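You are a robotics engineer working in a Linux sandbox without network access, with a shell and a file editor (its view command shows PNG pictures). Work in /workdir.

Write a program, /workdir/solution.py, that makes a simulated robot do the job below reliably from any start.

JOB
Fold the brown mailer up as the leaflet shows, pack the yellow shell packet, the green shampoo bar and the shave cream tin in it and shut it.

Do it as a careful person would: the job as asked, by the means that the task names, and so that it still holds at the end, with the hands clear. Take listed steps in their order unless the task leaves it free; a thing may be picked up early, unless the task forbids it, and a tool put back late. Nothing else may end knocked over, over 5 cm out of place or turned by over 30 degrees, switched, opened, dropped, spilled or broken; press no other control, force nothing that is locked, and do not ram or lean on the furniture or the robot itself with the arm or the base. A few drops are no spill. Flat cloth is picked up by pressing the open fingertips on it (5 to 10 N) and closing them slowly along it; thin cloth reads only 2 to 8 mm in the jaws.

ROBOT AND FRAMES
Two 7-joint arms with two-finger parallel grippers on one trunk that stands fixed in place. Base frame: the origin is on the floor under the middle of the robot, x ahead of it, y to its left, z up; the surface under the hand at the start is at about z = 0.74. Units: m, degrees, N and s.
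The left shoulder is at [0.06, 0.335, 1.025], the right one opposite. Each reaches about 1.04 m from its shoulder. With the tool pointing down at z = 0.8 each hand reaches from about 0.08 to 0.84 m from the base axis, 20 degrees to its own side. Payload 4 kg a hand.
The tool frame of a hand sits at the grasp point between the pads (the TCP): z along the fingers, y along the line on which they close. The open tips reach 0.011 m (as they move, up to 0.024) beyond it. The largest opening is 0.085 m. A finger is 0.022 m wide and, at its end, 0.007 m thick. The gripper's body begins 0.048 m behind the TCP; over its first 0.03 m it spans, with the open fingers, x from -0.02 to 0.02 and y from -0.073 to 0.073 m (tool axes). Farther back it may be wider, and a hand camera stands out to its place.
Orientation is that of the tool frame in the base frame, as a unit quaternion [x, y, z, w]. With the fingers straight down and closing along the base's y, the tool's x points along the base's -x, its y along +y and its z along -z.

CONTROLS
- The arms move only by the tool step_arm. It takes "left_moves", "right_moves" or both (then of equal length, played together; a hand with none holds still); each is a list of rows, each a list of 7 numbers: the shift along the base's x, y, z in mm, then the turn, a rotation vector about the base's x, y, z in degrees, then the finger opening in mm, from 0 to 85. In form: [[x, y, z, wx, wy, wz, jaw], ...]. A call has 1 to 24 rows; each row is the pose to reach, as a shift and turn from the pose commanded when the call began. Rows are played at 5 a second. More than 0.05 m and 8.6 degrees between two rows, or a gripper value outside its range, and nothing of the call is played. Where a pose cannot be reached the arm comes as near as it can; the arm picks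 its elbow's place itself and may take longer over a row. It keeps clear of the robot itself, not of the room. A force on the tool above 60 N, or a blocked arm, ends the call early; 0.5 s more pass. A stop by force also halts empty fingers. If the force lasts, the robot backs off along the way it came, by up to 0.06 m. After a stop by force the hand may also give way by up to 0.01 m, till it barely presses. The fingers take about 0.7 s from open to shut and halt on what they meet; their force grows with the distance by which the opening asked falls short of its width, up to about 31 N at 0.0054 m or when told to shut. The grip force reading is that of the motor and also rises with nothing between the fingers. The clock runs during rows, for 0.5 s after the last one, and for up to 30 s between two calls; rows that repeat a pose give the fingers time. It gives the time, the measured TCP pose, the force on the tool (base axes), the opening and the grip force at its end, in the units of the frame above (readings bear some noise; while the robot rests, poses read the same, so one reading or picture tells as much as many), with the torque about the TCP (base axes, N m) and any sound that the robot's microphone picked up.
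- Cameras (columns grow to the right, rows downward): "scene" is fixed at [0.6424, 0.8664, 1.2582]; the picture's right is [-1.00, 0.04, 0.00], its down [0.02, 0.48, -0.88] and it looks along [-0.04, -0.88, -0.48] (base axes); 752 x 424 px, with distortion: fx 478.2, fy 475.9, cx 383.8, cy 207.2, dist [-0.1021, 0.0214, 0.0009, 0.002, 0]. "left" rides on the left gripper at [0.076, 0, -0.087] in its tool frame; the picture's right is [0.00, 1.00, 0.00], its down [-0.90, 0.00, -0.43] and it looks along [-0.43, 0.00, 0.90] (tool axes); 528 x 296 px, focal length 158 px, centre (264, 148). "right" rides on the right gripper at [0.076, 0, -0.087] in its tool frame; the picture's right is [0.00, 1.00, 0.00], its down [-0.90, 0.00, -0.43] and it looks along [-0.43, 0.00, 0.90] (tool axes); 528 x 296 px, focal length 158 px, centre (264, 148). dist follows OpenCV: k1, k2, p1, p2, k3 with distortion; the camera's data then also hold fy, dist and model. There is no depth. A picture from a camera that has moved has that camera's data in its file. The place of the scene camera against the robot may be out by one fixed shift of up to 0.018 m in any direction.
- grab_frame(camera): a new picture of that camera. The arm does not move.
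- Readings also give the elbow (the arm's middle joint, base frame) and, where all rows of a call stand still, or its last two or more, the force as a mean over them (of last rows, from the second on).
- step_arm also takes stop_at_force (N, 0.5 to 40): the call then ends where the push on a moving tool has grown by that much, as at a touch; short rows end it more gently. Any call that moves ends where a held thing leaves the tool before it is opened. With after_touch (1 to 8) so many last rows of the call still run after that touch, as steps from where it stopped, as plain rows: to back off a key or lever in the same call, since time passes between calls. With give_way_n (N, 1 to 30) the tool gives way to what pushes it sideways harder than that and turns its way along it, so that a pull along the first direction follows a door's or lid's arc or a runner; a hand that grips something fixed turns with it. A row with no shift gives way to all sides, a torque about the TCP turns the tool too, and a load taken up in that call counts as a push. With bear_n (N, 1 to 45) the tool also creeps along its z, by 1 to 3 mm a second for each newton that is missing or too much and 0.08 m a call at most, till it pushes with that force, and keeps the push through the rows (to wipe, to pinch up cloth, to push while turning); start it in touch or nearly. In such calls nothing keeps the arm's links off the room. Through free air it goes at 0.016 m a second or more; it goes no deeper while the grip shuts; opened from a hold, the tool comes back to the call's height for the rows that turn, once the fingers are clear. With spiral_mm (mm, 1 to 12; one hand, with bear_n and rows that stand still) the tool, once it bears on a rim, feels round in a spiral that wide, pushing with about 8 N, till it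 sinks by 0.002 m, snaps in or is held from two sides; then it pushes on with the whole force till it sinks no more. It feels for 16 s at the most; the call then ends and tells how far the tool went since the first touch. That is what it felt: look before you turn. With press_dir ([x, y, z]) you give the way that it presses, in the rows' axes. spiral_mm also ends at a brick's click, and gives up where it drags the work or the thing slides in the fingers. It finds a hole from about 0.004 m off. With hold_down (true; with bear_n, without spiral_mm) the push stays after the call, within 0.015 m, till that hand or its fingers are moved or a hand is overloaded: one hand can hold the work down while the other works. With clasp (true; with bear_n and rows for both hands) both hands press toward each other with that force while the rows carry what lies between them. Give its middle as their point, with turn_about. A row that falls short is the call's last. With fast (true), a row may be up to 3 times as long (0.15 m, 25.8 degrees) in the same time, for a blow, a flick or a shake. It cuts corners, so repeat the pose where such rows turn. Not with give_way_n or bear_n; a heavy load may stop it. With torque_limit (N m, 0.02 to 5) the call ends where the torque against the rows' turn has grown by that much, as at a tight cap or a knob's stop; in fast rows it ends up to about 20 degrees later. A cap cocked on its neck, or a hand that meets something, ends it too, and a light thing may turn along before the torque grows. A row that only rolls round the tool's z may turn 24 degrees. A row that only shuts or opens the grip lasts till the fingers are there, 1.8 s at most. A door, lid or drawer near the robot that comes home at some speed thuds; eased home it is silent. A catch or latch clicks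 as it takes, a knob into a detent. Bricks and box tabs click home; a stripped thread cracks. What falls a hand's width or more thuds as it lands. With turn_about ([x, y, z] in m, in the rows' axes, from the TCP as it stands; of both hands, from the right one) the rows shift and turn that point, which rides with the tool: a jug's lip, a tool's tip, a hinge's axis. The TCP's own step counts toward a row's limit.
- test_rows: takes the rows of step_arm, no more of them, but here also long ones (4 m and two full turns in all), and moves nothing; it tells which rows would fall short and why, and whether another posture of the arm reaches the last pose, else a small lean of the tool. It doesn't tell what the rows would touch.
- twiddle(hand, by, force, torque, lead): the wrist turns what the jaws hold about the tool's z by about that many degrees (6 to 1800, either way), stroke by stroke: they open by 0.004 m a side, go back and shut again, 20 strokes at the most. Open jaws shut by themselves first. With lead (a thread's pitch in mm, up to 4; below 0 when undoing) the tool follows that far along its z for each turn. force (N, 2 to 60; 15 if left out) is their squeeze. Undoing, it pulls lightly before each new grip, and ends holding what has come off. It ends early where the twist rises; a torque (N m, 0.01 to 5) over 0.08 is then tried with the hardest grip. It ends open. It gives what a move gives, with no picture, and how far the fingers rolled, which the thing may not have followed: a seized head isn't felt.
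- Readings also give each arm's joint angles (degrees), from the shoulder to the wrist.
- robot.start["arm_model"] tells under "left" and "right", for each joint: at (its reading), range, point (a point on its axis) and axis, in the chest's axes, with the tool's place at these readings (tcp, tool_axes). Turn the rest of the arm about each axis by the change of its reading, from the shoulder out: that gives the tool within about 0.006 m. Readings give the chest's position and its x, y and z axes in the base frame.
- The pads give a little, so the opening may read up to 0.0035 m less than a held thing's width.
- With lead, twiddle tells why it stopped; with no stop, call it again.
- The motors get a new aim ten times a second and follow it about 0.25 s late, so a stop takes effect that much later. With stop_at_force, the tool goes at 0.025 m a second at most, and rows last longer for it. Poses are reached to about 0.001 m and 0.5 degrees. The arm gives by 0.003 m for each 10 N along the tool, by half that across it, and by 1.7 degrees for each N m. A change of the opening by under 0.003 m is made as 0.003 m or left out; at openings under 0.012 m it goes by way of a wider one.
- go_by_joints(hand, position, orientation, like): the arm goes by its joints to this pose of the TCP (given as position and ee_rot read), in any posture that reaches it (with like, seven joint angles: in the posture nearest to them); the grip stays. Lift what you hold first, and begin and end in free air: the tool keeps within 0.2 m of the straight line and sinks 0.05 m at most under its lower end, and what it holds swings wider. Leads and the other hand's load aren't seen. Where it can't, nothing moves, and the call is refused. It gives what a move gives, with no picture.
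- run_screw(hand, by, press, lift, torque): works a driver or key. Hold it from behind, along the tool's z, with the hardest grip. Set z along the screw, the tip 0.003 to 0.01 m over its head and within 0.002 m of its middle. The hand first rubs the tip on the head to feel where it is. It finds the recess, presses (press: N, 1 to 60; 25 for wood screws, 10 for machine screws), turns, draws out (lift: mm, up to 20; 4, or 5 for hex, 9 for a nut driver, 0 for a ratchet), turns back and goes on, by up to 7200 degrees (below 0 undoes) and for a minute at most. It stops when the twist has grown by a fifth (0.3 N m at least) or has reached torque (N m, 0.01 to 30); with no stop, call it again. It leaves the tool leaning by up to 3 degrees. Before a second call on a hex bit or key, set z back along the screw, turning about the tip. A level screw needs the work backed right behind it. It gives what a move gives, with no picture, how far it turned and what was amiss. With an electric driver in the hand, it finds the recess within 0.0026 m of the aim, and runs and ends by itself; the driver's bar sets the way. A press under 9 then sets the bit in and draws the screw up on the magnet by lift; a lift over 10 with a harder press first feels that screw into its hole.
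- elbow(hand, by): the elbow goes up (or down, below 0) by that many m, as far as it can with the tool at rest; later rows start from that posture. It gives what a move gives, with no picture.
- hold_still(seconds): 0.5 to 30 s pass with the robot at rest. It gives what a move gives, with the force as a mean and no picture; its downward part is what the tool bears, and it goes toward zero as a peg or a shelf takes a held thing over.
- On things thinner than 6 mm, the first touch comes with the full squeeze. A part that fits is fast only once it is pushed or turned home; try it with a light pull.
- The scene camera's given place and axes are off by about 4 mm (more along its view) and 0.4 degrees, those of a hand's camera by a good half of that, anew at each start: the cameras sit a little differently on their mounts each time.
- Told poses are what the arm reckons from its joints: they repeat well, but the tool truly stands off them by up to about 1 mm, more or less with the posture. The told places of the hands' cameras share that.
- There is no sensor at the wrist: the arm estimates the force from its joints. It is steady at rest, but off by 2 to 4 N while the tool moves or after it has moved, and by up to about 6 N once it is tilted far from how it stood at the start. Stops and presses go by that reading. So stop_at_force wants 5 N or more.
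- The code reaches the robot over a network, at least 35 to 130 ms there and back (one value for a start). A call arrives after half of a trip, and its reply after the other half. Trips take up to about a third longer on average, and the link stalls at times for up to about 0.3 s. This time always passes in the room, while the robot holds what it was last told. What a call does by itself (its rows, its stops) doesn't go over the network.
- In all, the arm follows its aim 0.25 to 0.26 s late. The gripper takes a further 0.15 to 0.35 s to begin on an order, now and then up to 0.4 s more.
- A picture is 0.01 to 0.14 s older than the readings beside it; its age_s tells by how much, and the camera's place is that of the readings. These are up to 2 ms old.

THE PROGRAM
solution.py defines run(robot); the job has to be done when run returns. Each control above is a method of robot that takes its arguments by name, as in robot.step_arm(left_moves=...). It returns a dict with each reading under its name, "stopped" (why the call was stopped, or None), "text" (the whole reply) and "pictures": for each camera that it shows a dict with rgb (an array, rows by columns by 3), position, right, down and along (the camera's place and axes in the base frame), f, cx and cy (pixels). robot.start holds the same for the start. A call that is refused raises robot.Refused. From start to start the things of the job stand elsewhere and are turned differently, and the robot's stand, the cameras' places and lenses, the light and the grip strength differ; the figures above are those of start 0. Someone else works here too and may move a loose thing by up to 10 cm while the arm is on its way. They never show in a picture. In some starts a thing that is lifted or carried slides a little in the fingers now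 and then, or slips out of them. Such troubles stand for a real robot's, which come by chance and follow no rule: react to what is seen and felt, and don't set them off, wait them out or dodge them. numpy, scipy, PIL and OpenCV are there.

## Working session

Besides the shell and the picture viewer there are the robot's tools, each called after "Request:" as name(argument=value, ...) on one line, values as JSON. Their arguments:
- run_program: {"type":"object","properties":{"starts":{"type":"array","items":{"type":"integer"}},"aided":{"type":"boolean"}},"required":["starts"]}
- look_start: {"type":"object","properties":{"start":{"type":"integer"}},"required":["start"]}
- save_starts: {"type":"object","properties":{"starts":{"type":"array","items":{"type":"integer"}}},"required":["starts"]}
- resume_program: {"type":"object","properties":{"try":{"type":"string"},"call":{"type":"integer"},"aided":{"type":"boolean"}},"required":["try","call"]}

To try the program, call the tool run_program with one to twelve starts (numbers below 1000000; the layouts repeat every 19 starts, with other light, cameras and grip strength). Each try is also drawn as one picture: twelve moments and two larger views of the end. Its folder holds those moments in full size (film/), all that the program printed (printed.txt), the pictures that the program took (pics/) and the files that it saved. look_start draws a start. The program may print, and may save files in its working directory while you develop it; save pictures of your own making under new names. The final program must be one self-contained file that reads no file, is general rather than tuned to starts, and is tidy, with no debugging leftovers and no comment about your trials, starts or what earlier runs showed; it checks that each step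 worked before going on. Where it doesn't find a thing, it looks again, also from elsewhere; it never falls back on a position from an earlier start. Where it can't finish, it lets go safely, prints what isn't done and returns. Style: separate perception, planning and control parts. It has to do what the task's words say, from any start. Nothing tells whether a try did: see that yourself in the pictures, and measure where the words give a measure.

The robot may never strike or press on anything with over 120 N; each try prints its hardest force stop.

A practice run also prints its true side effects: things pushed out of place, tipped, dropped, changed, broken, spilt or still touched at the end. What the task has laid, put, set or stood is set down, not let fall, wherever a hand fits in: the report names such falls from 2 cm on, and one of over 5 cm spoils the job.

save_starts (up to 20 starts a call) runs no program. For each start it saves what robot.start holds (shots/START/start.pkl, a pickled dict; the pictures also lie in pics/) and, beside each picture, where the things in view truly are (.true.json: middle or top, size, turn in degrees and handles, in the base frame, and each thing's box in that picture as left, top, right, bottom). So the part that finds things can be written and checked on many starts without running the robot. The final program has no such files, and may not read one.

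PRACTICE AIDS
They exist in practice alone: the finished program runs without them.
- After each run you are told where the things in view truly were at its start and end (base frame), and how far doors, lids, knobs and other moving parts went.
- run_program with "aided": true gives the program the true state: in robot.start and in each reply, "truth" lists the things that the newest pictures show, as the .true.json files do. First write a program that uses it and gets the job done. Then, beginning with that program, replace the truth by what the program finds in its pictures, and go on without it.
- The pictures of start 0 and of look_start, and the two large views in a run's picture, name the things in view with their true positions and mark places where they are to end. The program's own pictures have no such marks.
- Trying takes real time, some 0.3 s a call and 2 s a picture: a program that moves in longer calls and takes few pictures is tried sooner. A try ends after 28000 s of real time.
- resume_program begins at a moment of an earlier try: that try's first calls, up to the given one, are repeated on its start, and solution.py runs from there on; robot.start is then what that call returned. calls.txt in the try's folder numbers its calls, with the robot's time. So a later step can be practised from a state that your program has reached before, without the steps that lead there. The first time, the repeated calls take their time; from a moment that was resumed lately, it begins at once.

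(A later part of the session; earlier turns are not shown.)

```bash
cd /workdir; cat dev/base.py dev/lib.py
```

```text
import numpy as np, time, re
from scipy.spatial.transform import Rotation as Rot, Slerp
np.set_printoptions(precision=1,suppress=True,linewidth=200)
def unit(v): v=np.asarray(v,float); return v/np.linalg.norm(v)
def tipz(jaw):
    y=37.0-(85.4-jaw)/2
    return np.sqrt(57.5**2-y*y)-44.0+11.0
def ori(z,x):
    z=unit(z); x=np.asarray(x,float); x=unit(x-z*(x@z)); return np.c_[x,np.cross(z,x),z]
def rot(ax,deg): return Rot.from_rotvec(unit(ax)*deg,degrees=True).as_matrix()
X,Y,Z=np.eye(3)
def hand(cam,lean=0,toward=0):
    """cam: azimuth of tool x; the wrist leans by lean degrees toward the azimuth toward"""
    c=np.radians(cam); t=np.radians(toward)
    return rot([-np.sin(t),np.cos(t),0],lean)@ori([0,0,-1],[np.cos(c),np.sin(c),0])
SHORT={'back wall':'B','front wall':'F','left outer wall':'LO','right outer wall':'RO','left wall top':'LT','right wall top':'RT','left inner wall':'LI','right inner wall':'RI','left back ear':'LBE','right back ear':'RBE','left front ear':'LFE','right front ear':'RFE','lid':'LID','left lid wing':'LW','right lid wing':'RW','tuck flap':'T'}
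CEN={'F':((0,-94.5),''),'B':((0,94.5),''),'LID':((0,187.3),'B'),'LO':((-133.8,0),''),'RO':((133.8,0),''),'LT':((-172.7,0),'LO'),'RT':((172.7,0),'RO')}
MOCK=False
MODEL={"left": {"at": [6.68, 20.22, -30.06, 85.37, 10.25, 77.19, 142.59], "range": [[-175.0, 175.0], [-126.0, 126.0], [-175.0, 175.0], [2.0, 145.0], [-175.0, 175.0], [-117.0, 117.0], [-175.0, 175.0]], "point": [[0.06, 0.33, -0.1284], [0.0606, 0.3353, 0.0], [0.1336, 0.3332, 0.1974], [0.2022, 0.3196, 0.3959], [0.3598, 0.1909, 0.3507], [0.4417, 0.1279, 0.3271], [0.4415, 0.1279, 0.1597]], "axis": [[0.0, 0.0, -1.0], [0.1163, 0.9932, 0.0], [0.3433, -0.0402, 0.9384], [0.5675, 0.805, -0.1731], [0.7737, -0.5932, -0.2224], [0.6085, 0.7935, 0.0003], [-0.0003, 0.0007, -1.0]], "tcp": [0.4415, 0.128, 0.0176], "tool_axes": [[-1.0, 0.0013, 0.0003], [0.0013, 1.0, 0.0007], [-0.0003, 0.0007, -1.0]]}, "right": {"at": [-27.8, 43.1, -62.64, 80.03, 38.11, 79.45, 144.96], "range": [[-175.0, 175.0], [-126.0, 126.0], [-175.0, 175.0], [2.0, 145.0], [-175.0, 175.0], [-117.0, 117.0], [-175.0, 175.0]], "point": [[0.06, -0.33, -0.1284], [0.0575, -0.3348, 0.0], [0.1817, -0.4074, 0.1536], [0.3065, -0.47, 0.3111], [0.472, -0.3478, 0.2768], [0.5572, -0.2879, 0.2575], [0.5571, -0.2877, 0.09]], "axis": [[0.0, 0.0, 1.0], [0.4664, 0.8846, 0.0], [-0.6044, 0.3187, -0.7302], [-0.3593, 0.709, 0.6068], [-0.805, -0.5644, 0.1829], [-0.5741, 0.8188, 0.0], [-0.0001, -0.0001, 1.0]], "tcp": [0.5571, -0.2877, -0.052], "tool_axes": [[-1.0, 0.0, -0.0001], [0.0, 1.0, 0.0001], [0.0001, 0.0001, -1.0]]}}
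class Arm:
    def __init__(s,m,chest=(0,0,1.0249)):
        s.at=np.array(m['at']); s.rng=np.array(m['range']); s.P=(np.array(m['point'])+chest)*1000
        s.A=np.array(m['axis']); s.A/=np.linalg.norm(s.A,axis=1)[:,None]
        s.t=(np.array(m['tcp'])+chest)*1000; s.R=Rot.from_matrix(np.array(m['tool_axes']).T).as_matrix()
    def fk(s,q):
        R=np.eye(3); t=np.zeros(3); P=[];A=[]
        for i in range(7):
            P.append(R@s.P[i]+t); A.append(R@s.A[i])
            a=s.A[i]; th=np.radians(q[i]-s.at[i]); K=np.array([[0,-a[2],a[1]],[a[2],0,-a[0]],[-a[1],a[0],0]])
            r=np.eye(3)+np.sin(th)*K+(1-np.cos(th))*K@K
            t=t+R@(s.P[i]-r@s.P[i]); R=R@r
        return R@s.t+t,R@s.R,np.array(P),np.array(A)
    def ik(s,q,p,R,n=30,pull=0.0):
        q=np.array(q,float); lo=s.rng[:,0]+2; hi=s.rng[:,1]-2
        for it in range(n):
            t,M,P,A=s.fk(q)
            e=np.r_[(p-t)/300,Rot.from_matrix(R@M.T).as_rotvec()]
            if np.linalg.norm(e)<3e-4 and it>2: break
            J=np.vstack([np.cross(A,t-P).T/300,A.T]); w=np.ones(7)
            for k in range(3):
                Jw=J*w; Ji=Jw.T@np.linalg.inv(Jw@Jw.T+1e-4*np.eye(6)); dq=Ji@e
                if it<3:
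                    g=np.clip((lo+25-q)/25,0,1)-np.clip((q-hi+25)/25,0,1)
                    dq=dq+(np.diag(w)-Ji@Jw)@g*0.03
                dq=np.degrees(dq); bad=((q+dq<lo)|(q+dq>hi))&(w>0)&((q<=lo+.01)|(q>=hi-.01))
                if not bad.any(): break
                w[bad]=0
            q=np.clip(q+dq*min(1,12/max(1e-9,abs(dq).max())),lo,hi)
        t,M,P,A=s.fk(q)
        return q,np.linalg.norm(p-t),Rot.from_matrix(R@M.T).magnitude()*57.3
    def raised(s,q):
        p,R=s.fk(q)[:2]
        for i in range(60):
            t,M,P,A=s.fk(q); J=np.vstack([np.cross(A,t-P).T/300,A.T]); n=np.linalg.svd(J)[2][-1]
            g=sum(n[j]*np.cross(A[j],P[3]-P[j])[2] for j in range(3))
            if abs(g)<6: break
            q=s.ik(q+n*np.sign(g)*min(4,abs(g)/10),p,R)[0]
        return q
class Dev:
    strict=True; Q=True; E=False
    def __init__(s,robot):
        s.robot=robot; s.r=robot.start; s.n=0; s.ang={}; s.exp={}
        s.jaw={h:(0 if s.r[h+'_gripper_width']<0.004 else s.r[h+'_gripper_width']*1000) for h in ('left','right')}
        for h in s.jaw: s.jaw[h]=min(85,s.jaw[h])
        s.cmd={h:s.meas(h) for h in ('left','right')}
        s.arm={h:Arm(MODEL[h]) for h in ('left','right')}
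        s.o=np.zeros(3); s.R=np.eye(3); s.truth(); s.rebox()
    def truth(s):
        t=s.r.get('truth')
        if not t: return
        if isinstance(t,dict): t=t['things']
        s.things={x['name']:x for x in t}; s.fresh={}
        for x in t:
            if 'now' in x: s.fresh[SHORT[x['name'][13:]]]=x['now']
        s.ang.update(s.fresh)
    def rebox(s):
        m=getattr(s,'things',{}).get('brown mailer')
        if m: s.setbox(*s.fit())
    def fit(s):
        m=s.things['brown mailer']; A=[[0,0]]; B=[m['centre'][:2]]
        for k,x in s.things.items():
            c=SHORT.get(k[13:])
            if c in CEN and all(abs(s.ang.get(p,0))<1.5 for p in CEN[c][1].split()+[c]): A.append(CEN[c][0]); B.append(x['centre'][:2])
        A=np.array(A,float); B=np.array(B)*1000
        if len(A)<3: return B[0,0],B[0,1],m['yaw']
        a=(A-A.mean(0))@[1,1j]; b=(B-B.mean(0))@[1,1j]; y=np.angle((b*a.conj()).sum()); o=B.mean(0)@[1,1j]-(A.mean(0)@[1,1j])*np.exp(1j*y)
        return o.real,o.imag,np.degrees(y)
    def setbox(s,x,y,yaw): s.o=np.array([x,y,740.]); s.R=rot(Z,yaw)
    def meas(s,h): return np.array(s.r[h+'_position'])*1000,Rot.from_quat(s.r[h+'_ee_rot']).as_matrix()
    def sync(s,h): s.cmd[h]=s.meas(h)
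    def tip(s,h):
        p,R=s.meas(h); return s.R.T@(p+R[:,2]*tipz(s.jaw[h])-s.o)
    def force(s,h): return s.R.T@np.array(s.r[h+'_wrist_force'])
    def call(s,name,**k):
        s.r2=getattr(s.robot,name)(**k); s.n+=1
        if 'left_position' in s.r2: s.r=s.r2
        return s.r2
    def move(s,left=None,right=None,v=40,w=8,log=True,**opt):
        """waypoints: (tip point in box frame, tool axes in box frame, jaw[, offset of the point in tool axes from the tip middle])"""
        if 'press_dir' in opt: opt['press_dir']=[float(x) for x in s.R@unit(opt['press_dir'])]
        W={h:x for h,x in (('left',left),('right',right)) if x is not None}
        W={h:([x] if isinstance(x,tuple) else list(x)) for h,x in W.items()}
        n=max(len(x) for x in W.values())
        for x in W.values(): x+= [x[-1]]*(n-len(x))
        last={h:(*s.cmd[h],s.jaw[h]) for h in W}; rows={h:[] for h in W}; exps=[]
        for i in range(n):
            tg={}
            for h in W:
                q,R,j=W[h][i][:3]; off=np.array(W[h][i][3] if len(W[h][i])>3 else [0,0,0.])
                R=s.R@R; p=s.o+s.R@np.asarray(q,float)-R@(off+Z*tipz(j)); tg[h]=(p,R,j)
            k=1
            for h in W:
                k=max(k,np.linalg.norm(tg[h][0]-last[h][0])/v,Rot.from_matrix(tg[h][1]@last[h][1].T).magnitude()*57.3/w)
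            k=max(1,int(np.ceil(k-1e-6)))
            e0=dict(s.exp)
            for h in W:
                if len(W[h][i])>4: s.exp.update(W[h][i][4])
            exps+=[(e0,dict(s.exp),t) for t in np.arange(1,k+1)/k]
            for h in W:
                dv=Rot.from_matrix(tg[h][1]@last[h][1].T).as_rotvec()
                for a in np.arange(1,k+1)/k:
                    rows[h].append((last[h][0]+a*(tg[h][0]-last[h][0]),Rot.from_rotvec(dv*a).as_matrix()@last[h][1],last[h][2]+a*(tg[h][2]-last[h][2])))
            last=tg
        N=len(rows[h]); a=0; raised=-1
        while a<N:
            k={}; n=min(24,N-a); out=[]
            for h in W:
                q=s.r[h+'_joint angles']; sg=1 if h=='left' else -1
                for i in range(n):
                    q=s.arm[h].ik(q,*rows[h][a+i][:2])[0]; P=s.arm[h].fk(q)[2]
                    inward=-sg*unit(np.cross(Z,P[5]-P[1]))@(P[3]-P[1])
                    if (sg*P[3,1]-max(335,sg*P[5,1])>(50 if sg<0 else 150) or (inward>170 and abs(P[3,1])<200)) and not opt and np.linalg.norm(s.arm[h].fk(s.arm[h].raised(q))[2][3]-P[3])>60: out.append((i,h)); break
            if out:
                i,h=min(out)
                if i==0 and raised<a: s.call('elbow',hand=h,by=0.4); s.log([h],'elbow'); raised=a; continue
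                n=max(i,1)
            for h in W:
                p0,R0=s.cmd[h]
                k[h+'_moves']=[[*map(float,p-p0),*map(float,Rot.from_matrix(R@R0.T).as_rotvec(degrees=True)),float(np.clip(j,0,85))] for p,R,j in rows[h][a:a+n]]
            if MOCK: s.robot.box=(s.o,s.R); s.robot.exp=[(dict(e0),dict(e1),t) for e0,e1,t in exps[a:a+n]]
            r=s.call('step_arm',**k,**opt)
            odd=[l for l in r['text'].split('\n') if not l.startswith(('time_s','left_','right_','chest','left joints','right joints'))]
            short='out of reach' in r['text']; lost=r['stopped'] and 'left the tool' in r['stopped']
            if lost: n=max(0,int(re.search(r'row (\d+)',r['text']).group(1))-2)
            for h in W:
                if n: p,R,j=rows[h][a+n-1]; s.jaw[h]=j; s.cmd[h]=(p,R)
                if r['stopped'] or short or 'bear_n' in opt or 'give_way_n' in opt:
                    p,R=s.meas(h); f=R.T@np.array(r[h+'_wrist_force'])
                    s.cmd[h]=(p-R@(f*[.15,.15,.3]),R) if 'bear_n' in opt else (p,R)
            odd=[l for l in odd if 'changed by as much' not in l and 'hardest press' not in l and 'left the tool' not in l]
            if odd: print('   !',' | '.join(odd)[:200])
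            if short and s.strict: s.log(); raise RuntimeError('short')
            a+=n
            if lost:
                print('   lost',a)
                gap=max(max(np.linalg.norm(rows[h][a][0]-s.cmd[h][0])/45,Rot.from_matrix(rows[h][a][1]@s.cmd[h][1].T).magnitude()*57.3/8) for h in W)
                if gap>1:
                    for h in W: rows[h].insert(a,((rows[h][a][0]+s.cmd[h][0])/2,Rot.from_matrix([rows[h][a][1],s.cmd[h][1]]).mean().as_matrix(),rows[h][a][2]))
                    exps.insert(a,exps[a]); N+=1
            elif r['stopped'] or short: break
        if log: s.log(list(W))
        return r
    def log(s,hs=('left','right'),tag=''):
        s.truth()
        if MOCK:
            if MOCK>1: print(f'#{s.n}',*[f"{h[0]} {s.tip(h)} q"+','.join(f'{x:.0f}' for x in s.r[h+'_joint angles']) for h in hs])
            return
        out=f'#{s.n} {s.r["time_s"]:.0f}s {tag}'
        for h in hs: out+=f" {h[0]}: tip{s.tip(h)} F{s.force(h)} w{s.r[h+'_gripper_width']*1000:.0f}"+(' q'+','.join(f'{x:.0f}' for x in s.r[h+'_joint angles']) if Dev.Q else '')
        if Dev.E:
            for h in hs:
                p,R=s.meas(h); out+=f" err{s.R.T@(p-s.cmd[h][0])}{s.R.T@Rot.from_matrix(R@s.cmd[h][1].T).as_rotvec(degrees=True)}"
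        m=getattr(s,'things',{}).get('brown mailer')
        if m:
            f=s.fit(); out+=f" box{(s.R.T@(np.array([*f[:2],0])-s.o))[:2]} {f[2]:.1f}/{m['tilt']} "+' '.join(f'{k}{v:.0f}' for k,v in s.fresh.items() if abs(v)>=1)
        print(re.sub(' +',' ',out).replace('[ ','[').replace(' ]',']'))
    def need(s,**k):
        for n,(a,b) in k.items():
            if not MOCK and not a<=s.ang.get(n,a)<=b: raise RuntimeError(f'{n}={s.ang[n]}')
    def pic(s,c='scene'):
        r=s.call('grab_frame',camera=c); return r['pictures'][c]
    def wait(s,t,log=True):
        s.call('hold_still',seconds=t)
        if log: s.log([],f'wait{t}')
    def pose(s,h):
        p,R=s.cmd[h]; return s.R.T@(p+R[:,2]*tipz(s.jaw[h])-s.o),s.R.T@R,s.jaw[h]
    def rel(s,h,*ds,**k):
        q,R,j=s.pose(h); return s.move(**{h:[(q+np.array(x),R,j) for x in ds]},**k)
    def press(s,h,n):
        f0=s.force(h); s.rel(h,[0,0,-30],stop_at_force=6,log=False); s.rel(h,*[[0,0,0]]*3,bear_n=n,hold_down=True,press_dir=[0,0,-1])
        f=(s.force(h)-f0)*[.6,.8,0]; s.rel(h,f/2,f,f,f,bear_n=n,hold_down=True,press_dir=[0,0,-1])
    def joints(s,h,q,R,like):
        R=s.R@R; p=s.o+s.R@np.asarray(q,float)-R@(Z*tipz(s.jaw[h]))
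        s.call('go_by_joints',hand=h,position=[float(x) for x in p/1000],orientation=[float(x) for x in Rot.from_matrix(R).as_quat()],like=like)
        s.cmd[h]=(p,R); s.log([h])
def dirv(az): return np.array([np.cos(np.radians(az)),np.sin(np.radians(az)),0])
def lowest(R,jaw,off):
    """height of the lowest fingertip corner relative to the point off"""
    c=np.array([[x,y,0] for x in(-11,11) for y in(-jaw/2-7,jaw/2+7)])
    return ((c-off)@R.T)[:,2].min()
def pry(d,h,E,az,side,r,w,touch=None,overlap=7,z0=0.8,rho=12,lean=35,adv=0,log=True):
    """E: edge point for the lifting finger; az: outward normal; side: direction (vector) toward the other finger; r: radius to hinge"""
    n=dirv(az); R0=hand(az+180); side=np.array(side,float); E=np.array([*E,0.]); s=-np.sign(R0[:,1]@side)
    def R(psi,ro,al):
        return rot(np.cross(Z,n),al)@rot(np.cross(Z,side),ro)@rot(np.cross(side,n),psi)@R0
    o1=np.array([11,s*(w/2+3.5),0]); span=w+7
    psi=np.degrees(2.6/span)
    def back(z): return r-np.sqrt(r*r-z*z)
    d.move(**{h:[(E+n*6+Z*25,R(psi,0,0),w,o1),(E+n*6+Z*5,R(psi,0,0),w,o1),(E+n*6+Z*5,R(psi,0,0),w,o1)]},log=False); d.sync(h)
    d.move(**{h:[(E+n*4+Z*z0,R(psi,0,0),w,o1),(E+n*(1 if touch else -overlap)+Z*z0,R(psi,0,0),w,o1)]},v=4,log=log and not touch)
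    if touch:
        d.move(**{h:[(E-n*9+Z*z0,R(psi,0,0),w,o1)]},v=0.5,stop_at_force=touch,log=log)
        p,Rm=d.cmd[h]; q=d.R.T@(p+Rm@(o1+Z*tipz(w))-d.o); overlap=(E-q)@n+1.5
        print('overlap',overlap)
    W=[]
    for t in np.linspace(0,1,7):
        M=R(psi,rho*t,5*t*t); z=z0-lowest(M,w,o1); W.append((E-n*(overlap+adv*t+back(z))+Z*z,M,w,o1))
    d.move(**{h:W},v=3,w=1.5,log=log)
    M=R(0,rho,5); o2=np.array([11,-s*(w/2+3.5),-span*np.tan(np.radians(rho))]); P=W[-1][0]+M@(o2-o1)
    W=[(W[-1][0],M,w,o1),(P-n*adv/4,R(-psi,rho,7),w,o2)]
    d.move(**{h:W},w=2,log=log)
    W=[]; zl=P[2]
    for t in np.linspace(0,1,7)[1:]:
        M=R(-psi*1.5,rho*(1-t),7+(lean-7)*t); z=max(zl,z0+.5-lowest(M,w,o2))
        W.append((E+side*span-n*(overlap*(1-t/2)+adv*1.25+back(z))+Z*z,M,w,o2))
    d.move(**{h:W},w=4,log=log)
    return W[-1]

O=np.zeros(3)
def reach(R,jaw,n,finger=0):
    """how far the finger ends stand out from the tip's middle against the direction n"""
    c=np.array([[x,sg*(jaw/2+y),z] for x in(-11,11) for sg in((finger,) if finger else(-1,1)) for y,z in((0,0),(7,0),(14.5,-6.5))])
    return (-(c@R.T)@n).max()
def on(P,n,R,jaw=0,exp={},gap=0):
    """fingertips against the outer face of a panel whose mid-plane passes P"""
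    return (np.array(P)+n*(1.5+gap+reach(R,jaw,n)),R,jaw,O,exp)
def cs(a): return np.cos(np.radians(a)),np.sin(np.radians(a))
def wall(sy,a,r,x):
    c,s=cs(a); return np.array([x,sy*(59+r*c),1.5+r*s]),np.array([0,sy*s,-c])
def aim(cam,u):
    """fingers pointing against u, camera as near as possible to the azimuth cam"""
    u=unit(u); return hand(cam,np.degrees(np.arccos(u[2])),np.degrees(np.arctan2(u[1],u[0])))
```

```bash
cd /workdir; cat dev/st1.py dev/st2.py; ls runs; for r in 031_start12 035_start12 036_start12 037_start12 039_start12; do echo "== $r"; ls runs/$r; done
```

```text
def start(d):
    d.joints('left',[-100,30,200],hand(90),[0,30,-30,85,20,70,-30])
    d.joints('right',[200,-100,200],hand(90),[0,30,-30,85,20,70,-30])
def front(d):
    d.move(left=([0,25,12],hand(90,20,90),85),right=([40,-150,80],hand(90),30))
    d.press('left',30); d.rebox()
    q,M,w,o=pry(d,'right',(18,-130),270,(1,0,0),71,30)
    W=[(q+[0,3,6],hand(90,38,270),0,[11,0,o[2]-3],{'F':22})]
    for a in (30,40,52):
        P,n=wall(-1,a,71,45); W.append((P+n*1.5,hand(90,38,270),0,[11,0,-13],{'F':a}))
    W+=[on(*wall(-1,a,60,30),hand(90,38-(a-60)/10,270),0,{'F':a}) for a in (60,75,90,105,120,135)]
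    d.move(right=W)
    d.move(right=[on(*wall(-1,a,60,30),hand(90,30,270),0,{'F':min(a,148)},gap=min(0,148-a)*0) for a in (140,145,150,154,158)]); d.wait(5); d.log()
    d.move(right=[on(*wall(-1,a,60,30),hand(90,30,270),0,{'F':max(a,86)}) for a in (140,120,100,75)]+[([40,-110,100],hand(90,20,270),0)])
    d.need(F=(80,95))
def back(d):
    d.rebox()
    d.move(left=[([0,40,40],hand(90,20,90),85),([-110,230,60],hand(0),16)],right=[([40,-110,110],hand(90,20,270),85)]*2,log=False); d.sync('left'); d.sync('right')
    d.move(right=[([0,-40,110],hand(90,20,270),85),([0,0,12],hand(90,20,270),85)])
    d.press('right',35); back2(d)
def back2(d):
    d.rebox()
    q,M,w,o=pry(d,'left',(-83,283),180,(0,-1,0),1e4,20,overlap=4.5,rho=13,adv=4)
    def side(a,lean):
        R=hand(0,lean,180); P,n=wall(1,a,207,-83); c,s=cs(a)
        return (P+n*(1.5+14.5*s+11*abs(c)/np.sin(np.radians(lean))),R,0,[0,0,-22],{'B':a})
    d.need(B=(2,10))
    d.move(left=[side(12,50),side(22,60),side(35,68),side(50,70),side(65,70),side(80,70),side(88,70)],w=5)
    d.move(left=[side(a,70) for a in (75,60,42)])
    d.need(B=(30,60))
    d.move(right=[([0,0,20],hand(90,20,270),85),([20,-40,110],hand(90,20,270),85),([200,-30,110],hand(0,20,0),85),([200,0,12],hand(0,20,0),85)])
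    d.sync('right'); d.press('right',30); d.rebox()
    R=aim(0,(-.35,.42,.84))
    W=[side(a,70) for a in (55,70,85,100,118)]+[on(*wall(1,120,200,-55),R,0,{'B':120}),on(*wall(1,120,60,0),R,0,{'B':120})]
    d.move(left=W)
    d.move(left=[on(*wall(1,a,60,0),R,0,{'B':min(a,148)}) for a in (128,135,140,145,150,154,158,161,164)]); d.wait(6); d.log()
    R2=aim(0,(-.6,.45,.66))
    d.move(left=[on(*wall(1,a,60,x),M,0,{'B':max(a,86)}) for a,x,M in ((140,0,R),(120,0,R),(100,0,R),(70,-10,R),(50,-30,R))]+[([-150,110,50],R2,0)])
    d.need(B=(80,95))
def hold_floor(d,sx):
    h='left' if sx>0 else 'right'; az=90+90*sx; R=hand(az); d.rebox()
    d.move(**{h:[([-sx*200,-20,100],hand(90,15,az),14),([-sx*170,-15,100],R,14),([-sx*48,-15,100],R,14),([-sx*48,-4,60],R,14),([-sx*48,-4,12],R,14)]}); d.sync(h); d.press(h,30)
def ear(d,sx,sy):
    h='right' if sx>0 else 'left'; name='LR'[sx>0]+'FB'[sy>0]+'E'
    def at(f,r=29,gap=0):
        c,s=cs(f); az=sy*12*(1-np.clip(f/130,0,1)); az=az if sx>0 else 180-az
        R=hand(az+180-(25*sx if sy<0 else 0),60 if sy>0 else 55,az); n=np.array([sx*s,sy*c,0])
        return on([sx*(95+r*c),sy*(60-r*s),16],n,R,0,{name:f},gap)
    return at
def ears(d,sx,order):
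    h='right' if sx>0 else 'left'
    for sy in order:
        d.rebox(); at=ear(d,sx,sy); name='LR'[sx>0]+'FB'[sy>0]+'E'
        a=at(-35,gap=22); e={name:82}
        d.move(**{h:[(a[0]+[sx*60,0,15],*a[1:]),a]},log=False); d.sync(h)
        d.move(**{h:[at(f) for f in (-35,-15,0,20,40,60,80,100,120,135,150)]}); d.wait(3)
        W=[at(f) for f in (125,105)]+[(*at(80,gap=6)[:4],e)]; W.append((W[-1][0]+[sx*65,0,15],*W[-1][1:]))
        d.move(**{h:W})
def chain(d,sx):
    h='right' if sx>0 else 'left'; az=90-90*sx; L='LR'[sx>0]; d.rebox()
    q,M,w,o=pry(d,h,(sx*245.5,-11),az,(0,1,0),147,15,overlap=6,rho=17,adv=2,z0=0)
    def outer(a,r): c,s=cs(a); return np.array([sx*(98.3+r*c),0,1.5+r*s]),np.array([sx*s,0,-c])
    R=hand(az+180,45,az); W=[]
    for a,k in((12,12),(20,16),(32,18),(45,20)):
        P,n=outer(a,147); W.append((P+n*1.5,R,0,[11,0,-k],{L+'O':a}))
    d.move(**{h:W},w=5)
    d.move(**{h:[on(*outer(a,r),R,0,{L+'O':a,L+'FE':90,L+'BE':90}) for a,r in((55,120),(65,100),(75,70),(85,60),(92,60))]}); d.wait(2)
def Rr(sx,l,back=18): return rot(X,back)@hand(90,l,90-90*sx)
def rollpt(sx,g,s,lean,jaw=None,y=-8):
    L='LR'[sx>0]; c,sn=cs(g); c1,s1=cs(min(g,90)); R=Rr(sx,lean)
    P=np.array([sx*(98.3-7*s1-s*sn),y,72.4+7*c1+s*c]); n=np.array([sx*c,0,sn]); f=1 if R[0,1]*sx<0 else -1
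    tip=P+n*(1.5+reach(R,0,n,f))
    if jaw is None: jaw=(100.8-sx*tip[0])/cs(lean)[0]
    return (tip,R,jaw,[0,f*jaw/2,0],{L+'T':min(g,90),L+'I':max(0,g-90)})
def roll(d,sx):
    h='right' if sx>0 else 'left'; az=90-90*sx; L='LR'[sx>0]; y=-8
    def outer(a,r): c,s=cs(a); return np.array([sx*(98.3+r*c),y,1.5+r*s]),np.array([sx*s,0,-c])
    d.move(**{h:[on(*outer(90,90),hand(az+180,40,az),0,{L+'O':90}),on(*outer(90,95),Rr(sx,35),0,{L+'O':90})]})
    d.move(**{h:[rollpt(sx,*a) for a in((0,16,35,15),(25,16,35,22),(50,15,30,29),(75,15,25,31),(95,15,20),(110,16,15))]},v=6)
    roll2(d,sx)
def roll2(d,sx):
    h='right' if sx>0 else 'left'; y=-8
    d.move(**{h:[rollpt(sx,*a) for a in((122,22,10),(132,32,5),(142,45,0),(152,54,0))]},v=6)
    roll3(d,sx)
def roll3(d,sx):
    h='right' if sx>0 else 'left'; y=-8; R=Rr(sx,0); f=1 if R[0,1]*sx<0 else -1
    def at(x,z,j): return ([sx*x,y,z],R,j,[0,f*j/2,0])
    d.move(**{h:[at(69,16,33),at(78,21,26)]},v=3)
    d.move(**{h:[at(87,28,21)]},v=3)
    d.move(**{h:[at(95,34,20)]},v=3)
    d.move(**{h:[at(95,16,20)]},v=4)
    d.move(**{h:[at(84,18,24),at(86,50,24),([sx*93,-20,100],R,24)]})
def seat(d,sx):
    h='right' if sx>0 else 'left'
    d.move(**{h:[([sx*93,-15,100],Rr(sx,0),0)]*2+[([sx*93,-3,86],Rr(sx,0),0)]}); d.sync(h)
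    d.rel(h,*[[0,0,0]]*12,bear_n=22,press_dir=[0,0,-1])
    d.move(**{h:[([sx*93,-15,100],Rr(sx,0),0)]})
def swap(d):
    d.move(left=[([-48,-4,60],hand(180),14),([-48,-12,100],hand(180),14),([-220,-25,100],hand(180),14),([-250,-25,80],hand(90),15),([-262,-5,60],hand(0),15)],
           right=[([93,-15,100],Rr(1,0),14)]*2+[([93,-15,100],hand(0),14),([48,-12,100],hand(0),14)])
    d.rebox(); d.sync('left')
    d.move(right=[([48,-4,60],hand(0),14),([48,-4,12],hand(0),14)]); d.sync('right'); d.press('right',30)
def all_ears(d):
    ears(d,-1,(1,-1))
    hold_floor(d,1)
    d.move(right=[([200,0,50],hand(0,20,0),85),([210,-20,90],hand(90,10,0),40),([210,0,60],hand(180,25,0),0),([210,30,50],hand(180,45,0),0)]); d.sync('right')
    ears(d,1,(1,-1))
def crease(d,h,sy,x,R,N=28):
    name='FB'[sy>0]
    d.move(**{h:[on(*wall(sy,a,60,x),R,0,{name:a}) for a in (120,128,135,140,146)]})
    for i in range(3): d.rel(h,*[[0,0,0]]*18,bear_n=N,press_dir=[0,-.36*sy,-.93])
    d.exp[name]=160
    d.move(**{h:[on(*wall(sy,a,60,x),R,0,{name:max(a,90)}) for a in (150,135,120,100,80)]})
GOODS=[('yellow shell packet',52,17),('green shampoo bar',45,16),('shave cream tin',54,16)]
def pack(d,i,things):
    name,w,hgt=GOODS[i]; t=things[name]; c=d.R.T@(np.array(t['centre'])*1000-d.o)
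    az=(t['yaw']-np.degrees(np.arctan2(d.R[1,0],d.R[0,0]))-120)%180+120
    R=hand(az); z=3+sum(g[2] for g in GOODS[:i]); G=hand(270)
    d.move(right=[([210,-30,115],G,w+14),([c[0],c[1],115],R,w+14),([c[0],c[1],40],R,w+14),([c[0],c[1],40],R,w+14)],log=False); d.sync('right')
    d.move(right=[([c[0],c[1],11],R,w+14)],v=15,log=False)
    d.move(right=[([c[0],c[1],11],R,j) for j in (w+6,w-3,w-3,w-3,w-3)]); print(d.r['right_finger_force'],d.r['right_gripper_width'])
    j=w-3
    d.move(right=[([c[0],c[1],30],R,j),([c[0],c[1],115],R,j),([210,-30,115],G,j),([0,-8,115],G,j),([0,0,85],G,j)],v=30)
    d.move(right=[([0,0,z+14],G,j),([0,4,z+9],G,j)],v=15,log=False)
    d.move(right=[([0,4,z-3],G,j)],v=3,stop_at_force=6)
    q=d.pose('right')[0]
    d.move(right=[(q,G,w+4),(q,G,w+10),(q,G,w+10),(q+[0,-2,20],G,w+10),([0,-8,115],G,w+10)],v=25)
    print({k:(d.R.T@(np.array(d.things[k]['centre'])*1000-d.o),d.things[k]['yaw']) for k,_,_ in GOODS if k in d.things})
def rim(d,sx,N=25):
    h='right' if sx>0 else 'left'; az=90-90*sx; R=hand(az,25,az)
    d.move(**{h:[([sx*150,-20,110],R,60),([sx*102,-18,95],R,60),([sx*102,-18,82],R,60)]}); d.sync(h); d.press(h,N)
def lidf(L):
    c,s=cs(L); return np.array([0,60,72.5]),np.array([0,-s,c]),np.array([0,-c,-s])
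def tuckpt(L,T,a,x):
    o,u,n=lidf(L); _,v,m=lidf(L+T); return o+u*114.6+v*a+X*x,-m
def tuck(d,sx,top=120):
    h='right' if sx>0 else 'left'; L=-8
    def at(T,x,j): return (tuckpt(L,T,35,sx*x)[0],rot(X,L+T)@ori([-sx,0,0],-Z),j,O,{'T':T})
    d.move(**{h:[at(0,170,40),at(0,100,40)]},log=False); d.sync(h)
    d.move(**{h:[at(0,56,40),at(0,56,20),at(0,56,0),at(0,56,0),at(0,56,0),at(0,56,0)]})
    d.move(**{h:[at(T,56,0) for T in np.linspace(0,top,9)]},w=6); d.wait(2)
    d.move(**{h:[at(T,56,0) for T in np.linspace(top,70,4)]+[at(70,56,35)]*4+[at(70,100,35),at(70,170,35)]})
def wing(d,sx):
    h='right' if sx>0 else 'left'; az=90-90*sx; R=hand(az,65,az); W='LR'[sx>0]+'W'
    o,u,n=lidf(-8); H=o+u*48+X*sx*87; f=1 if R[1,1]<0 else -1; j=46
    def at(a,r=38,gap=0):
        c,s=cs(a); m=X*sx*s-n*c
        return (H+r*(X*sx*c+n*s)+m*(1.5+gap+reach(R,0,m,f)),R,j,[0,f*j/2,0],{W:a})
    def pinch(x,jaw,back,a): return (H-X*sx*x-n*(1.5+back),R,jaw,[0,-f*jaw/2,0],{W:a})
    a=at(0,gap=15)
    d.move(**{h:[(a[0]+[sx*60,0,15],*a[1:]),a]},log=False); d.sync(h)
    d.move(**{h:[at(a) for a in (0,15,30,45,60,75,90)]},v=8)
    d.move(**{h:[pinch(15,j,7,118),pinch(30,j-4,3,132)]},v=8)
    d.move(**{h:[pinch(32,jj,0,a) for jj,a in((32,140),(22,150),(16,160),(12,162),(12,162))]}); d.wait(4)
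    d.move(**{h:[pinch(32,20,0,150),pinch(30,40,3,132),pinch(30,j,7,128),pinch(10,j,7,110),pinch(-15,j,7,95),pinch(-80,j,7,95)]},v=15)
def wedge(L,T,c,a,x=10,gr=0,gf=0,side=12):
    o,u,n=lidf(L); P=o+u*(114.6-c)-n*(1.5+gr)+X*x; Q,m=tuckpt(L,T,a,x); Q=Q+m*(1.5+gf)
    lean=np.degrees(np.arctan2((P-Q)[2],(P-Q)[1])); R=rot(X,lean)@hand(0,side,0)
    return ((P+Q)/2,R,np.linalg.norm(P-Q),[np.copysign(11,side) if side else 0,0,0],{'LID':L+1,'T':T})
def shut(d,h):
    def free(L,T,a,j,gap=0):
        Q,m=tuckpt(L,T,a,10); return (Q+m*(1.5+gap)+Y*j/2,hand(0,12,0),j,[11,0,0],{'LID':L+1,'T':T})
    a=free(-6,67,33,62,15)
    d.move(**{h:[(a[0]+[100,0,15],*a[1:]),(a[0]+Z*15,*a[1:]),a]},log=False); d.sync(h)
    d.move(**{h:[free(-6,67,33,62),free(0,85,35,62),free(6,102,36,62)]},v=8)
    d.move(**{h:[wedge(12,102,14,36),wedge(22,104,20,37)]},v=8)
    d.move(**{h:[wedge(35,108,26,38),wedge(48,113,30,38)]},v=8)
    d.move(**{h:[wedge(56,113,30,38),wedge(64,112,30,36)]},v=5)
    d.move(**{h:[wedge(70,107,30,32),wedge(74,100,28,28,gf=8)]},v=5)
    d.move(**{h:[wedge(82,95,25,18,gf=20),wedge(88,90,22,8,gf=30)]},v=5)
    d.rel(h,*[[0,0,0]]*12,bear_n=15,press_dir=[0,0,-1])
    d.rel(h,[0,0,10],[0,0,40],[0,0,80],v=8)
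002_start0
003_start0
004_start0
005_start0
006_start0
007_start0
008_start0
009_start0
010_start0
011_start0
012_start0
013_start0
014_start0
015_start0
016_start0
017_start0
018_start0
019_start0
020_start0
021_start12
022_start12
023_start12
024_start12
025_start12
026_start12
027_start12
028_start12
029_start12
030_start12
031_start12
032_start12
033_start12
034_start12
035_start12
036_start12
037_start12
038_start12
039_start12
== 031_start12
calls.txt
film
film.png
printed.txt
solution.py
== 035_start12
calls.txt
film
film.png
printed.txt
solution.py
== 036_start12
calls.txt
film
film.png
printed.txt
solution.py
== 037_start12
calls.txt
film
film.png
pics
printed.txt
solution.py
== 039_start12
calls.txt
film
film.png
pics
printed.txt
solution.py
```

```bash
cd /workdir; for r in 031_start12 032_start12 033_start12 034_start12 035_start12 036_start12 037_start12 039_start12; do echo "== $r"; sed -n '/^def run/,$p' runs/$r/solution.py; done; cat dev/mk.sh dev/show.sh dev/last.sh
```

```text
== 031_start12
def run(robot):
    d=Dev(robot); Dev.Q=False
    R=aim(0,(-.35,.42,.84))
    if MOCK:
        start(d); front(d); back(d); print('====='); d.move(left=[on(*wall(1,120,60,0),R,0,{'B':120})])
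    d.jaw['right']=85
    crease(d,'left',1,0,R)
    R2=aim(0,(-.6,.45,.66)); R3=aim(0,(-.5,-.2,.84))
    d.move(left=[on(*wall(1,60,60,-30),R,0,{'B':90}),([-190,110,60],R2,0),([-190,0,90],aim(0,(-.6,0,.8)),0),([-60,-95,95],R3,0),on(*wall(-1,66,62,-20),R3,0)])
    d.move(left=[on(*wall(-1,a,62,-20),R3,0,{'F':a}) for a in (85,100,112)])
    crease(d,'left',-1,-20,R3)
    d.move(left=[([-30,-85,100],R3,0),([-190,-60,100],R3,0),([-200,40,60],R2,0)])
    print('ears'); all_ears(d); print('chain'); chain(d,1); roll(d,1)
== 032_start12
def run(robot):
    d=Dev(robot); Dev.Q=False; d.jaw['left']=14
    roll2(d,1)
== 033_start12
def run(robot):
    d=Dev(robot); Dev.Q=False; d.jaw['left']=14
    if MOCK:
        start(d); front(d); back(d); all_ears(d); chain(d,1); roll(d,1); print('=====')
    seat(d,1); swap(d); chain(d,-1); roll(d,-1); seat(d,-1)
    d.move(left=[([-150,-40,150],Rr(-1,0),85)],right=[([48,-4,60],hand(0),14),([48,-12,100],hand(0),14),([200,-40,150],hand(0),85)])
== 034_start12
def run(robot):
    d=Dev(robot); Dev.Q=False; d.jaw['right']=14
    roll3(d,-1); seat(d,-1)
    d.move(left=[([-150,-40,150],Rr(-1,0),85)],right=[([48,-4,60],hand(0),14),([48,-12,100],hand(0),14),([200,-40,150],hand(0),85)])
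    d.pic('left'); d.pic('right'); d.pic('scene')
== 035_start12
def run(robot):
    d=Dev(robot); Dev.Q=False; d.jaw['right']=14; sx=-1; h='left'; y=-8; R=Rr(sx,0)
    def at(z,j,c=None): return ([sx*(100.8-(c or j)/2),y,z],R,j)
    d.move(**{h:[at(14,36),at(10,30)]},v=4)
    d.move(**{h:[at(10,24),at(11,20),at(11,20)]},v=4)
    d.move(**{h:[at(11,14,16),at(11,14,16),at(11,14,16)]},v=4)
    d.move(**{h:[at(11,0,12)]*6},v=4)
    print(d.r[h+'_finger_force'],d.r[h+'_gripper_width'])
    d.move(**{h:[at(15,0,10)]*6},v=1)
    print(d.r[h+'_finger_force'],d.r[h+'_gripper_width'])
    d.rel(h,*[[0,0,0]]*18,bear_n=40,press_dir=[0,0,-1])
    d.move(**{h:[at(11,24,10)]*4},v=4)
    d.move(**{h:[([sx*94.8,-30,110],R,24)]})
== 036_start12
def run(robot):
    d=Dev(robot); Dev.Q=False; d.jaw['right']=14; things=dict(d.things)
    if MOCK:
        d.joints('left',[-96,-33,105],Rr(-1,0),[0,30,-30,85,20,70,-30]); d.joints('right',[48,-4,3],hand(0),[0,30,-30,85,20,70,-90])
    d.exp.update(ASM)
    d.move(left=[([-150,-40,130],Rr(-1,0),40),([-220,-30,130],hand(180,25,180),60)],right=[([48,-4,60],hand(0),14),([48,-15,110],hand(0),14)])
    d.sync('right'); d.sync('left'); d.rebox()
    d.move(right=[([220,-30,130],hand(0),60),([280,-30,160],hand(100),60),([280,-30,160],hand(200),60)]); things.update(d.things)
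    for i in range(3): pack(d,i,things)
    d.pic('right'); d.rebox()
    d.move(right=[([220,-30,130],hand(270),60),([240,-40,130],hand(180),60),([240,-40,130],hand(90),60),([220,-30,130],hand(0,25,0),60)],left=[([-220,30,200],hand(180,50,180),40)])
    rim(d,1); d.rebox(); tuck(d,-1); wing(d,-1); d.pic('scene')
    d.move(left=[([-200,-20,130],hand(180,25,180),60)],right=[([110,-18,95],hand(0,25,0),60),([200,-20,130],hand(0,25,0),60)])
    d.sync('right'); d.rebox(); rim(d,-1); d.rebox()
    d.move(right=[([220,50,140],hand(0,50,0),46)])
    wing(d,1); d.pic('scene')
    d.move(right=[([200,20,230],hand(45,30,0),0),([120,0,260],hand(90,22,270),0)])
    shut(d,'right'); d.pic('scene')
== 037_start12
def run(robot):
    d=Dev(robot); Dev.Q=False; things=dict(d.things)
    if MOCK:
        d.joints('left',[-96,-33,105],Rr(-1,0),[0,30,-30,85,20,70,-30]); d.joints('right',[48,-4,3],hand(0),[0,30,-30,85,20,70,-90])
    d.exp.update(ASM)
    pack(d,2,{'shave cream tin':{'centre':[0.67,-0.268,0.756],'yaw':84}})
    d.pic('right'); d.rebox()
    d.move(right=[([220,-30,130],hand(270),60),([240,-40,130],hand(180),60),([240,-40,130],hand(90),60),([220,-30,130],hand(0,25,0),60)],left=[([-220,30,200],hand(180,50,180),40)])
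    rim(d,1); d.rebox(); tuck(d,-1); wing(d,-1); d.pic('scene')
    d.move(left=[([-200,-20,130],hand(180,25,180),60)],right=[([110,-18,95],hand(0,25,0),60),([200,-20,130],hand(0,25,0),60)])
    d.sync('right'); d.rebox(); rim(d,-1); d.rebox()
    d.move(right=[([220,50,140],hand(0,50,0),46)])
    wing(d,1); d.pic('scene')
    d.move(right=[([200,20,230],hand(45,30,0),0),([120,0,260],hand(90,22,270),0)])
    shut(d,'right'); d.pic('scene')
== 039_start12
def run(robot):
    d=Dev(robot); Dev.Q=False
    d.exp.update(ASM)
    d.move(right=[([220,-30,130],hand(270),60),([240,-40,130],hand(180),60),([240,-40,130],hand(90),60),([220,-30,130],hand(0,25,0),60)],left=[([-220,30,200],hand(180,50,180),40)])
    rim(d,1); d.rebox(); tuck(d,-1); wing(d,-1)
    d.move(left=[([-200,-20,130],hand(180,25,180),60)],right=[([110,-18,95],hand(0,25,0),60),([200,-20,130],hand(0,25,0),60)])
    d.sync('right'); d.rebox(); rim(d,-1); d.rebox()
    d.move(right=[([220,50,140],hand(0,50,0),46)])
    wing(d,1); d.rebox()
    d.move(right=[([200,40,230],hand(0,30,0),62)])
    shut(d,'right'); d.pic('right')
    d.move(left=[([-110,-18,95],hand(180,25,180),60),([-200,-20,130],hand(180,25,180),60)]); d.wait(10); d.pic('scene')
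#!/bin/sh
cat /workdir/dev/base.py /workdir/dev/lib.py - > /workdir/solution.py
#!/bin/sh
cat $(/workdir/dev/last.sh)/printed.txt | tr -s ' ' | sed -n "${1:-1},${2:-999}p"
#!/bin/bash
ls -d /workdir/runs/* | sort | tail -1
```

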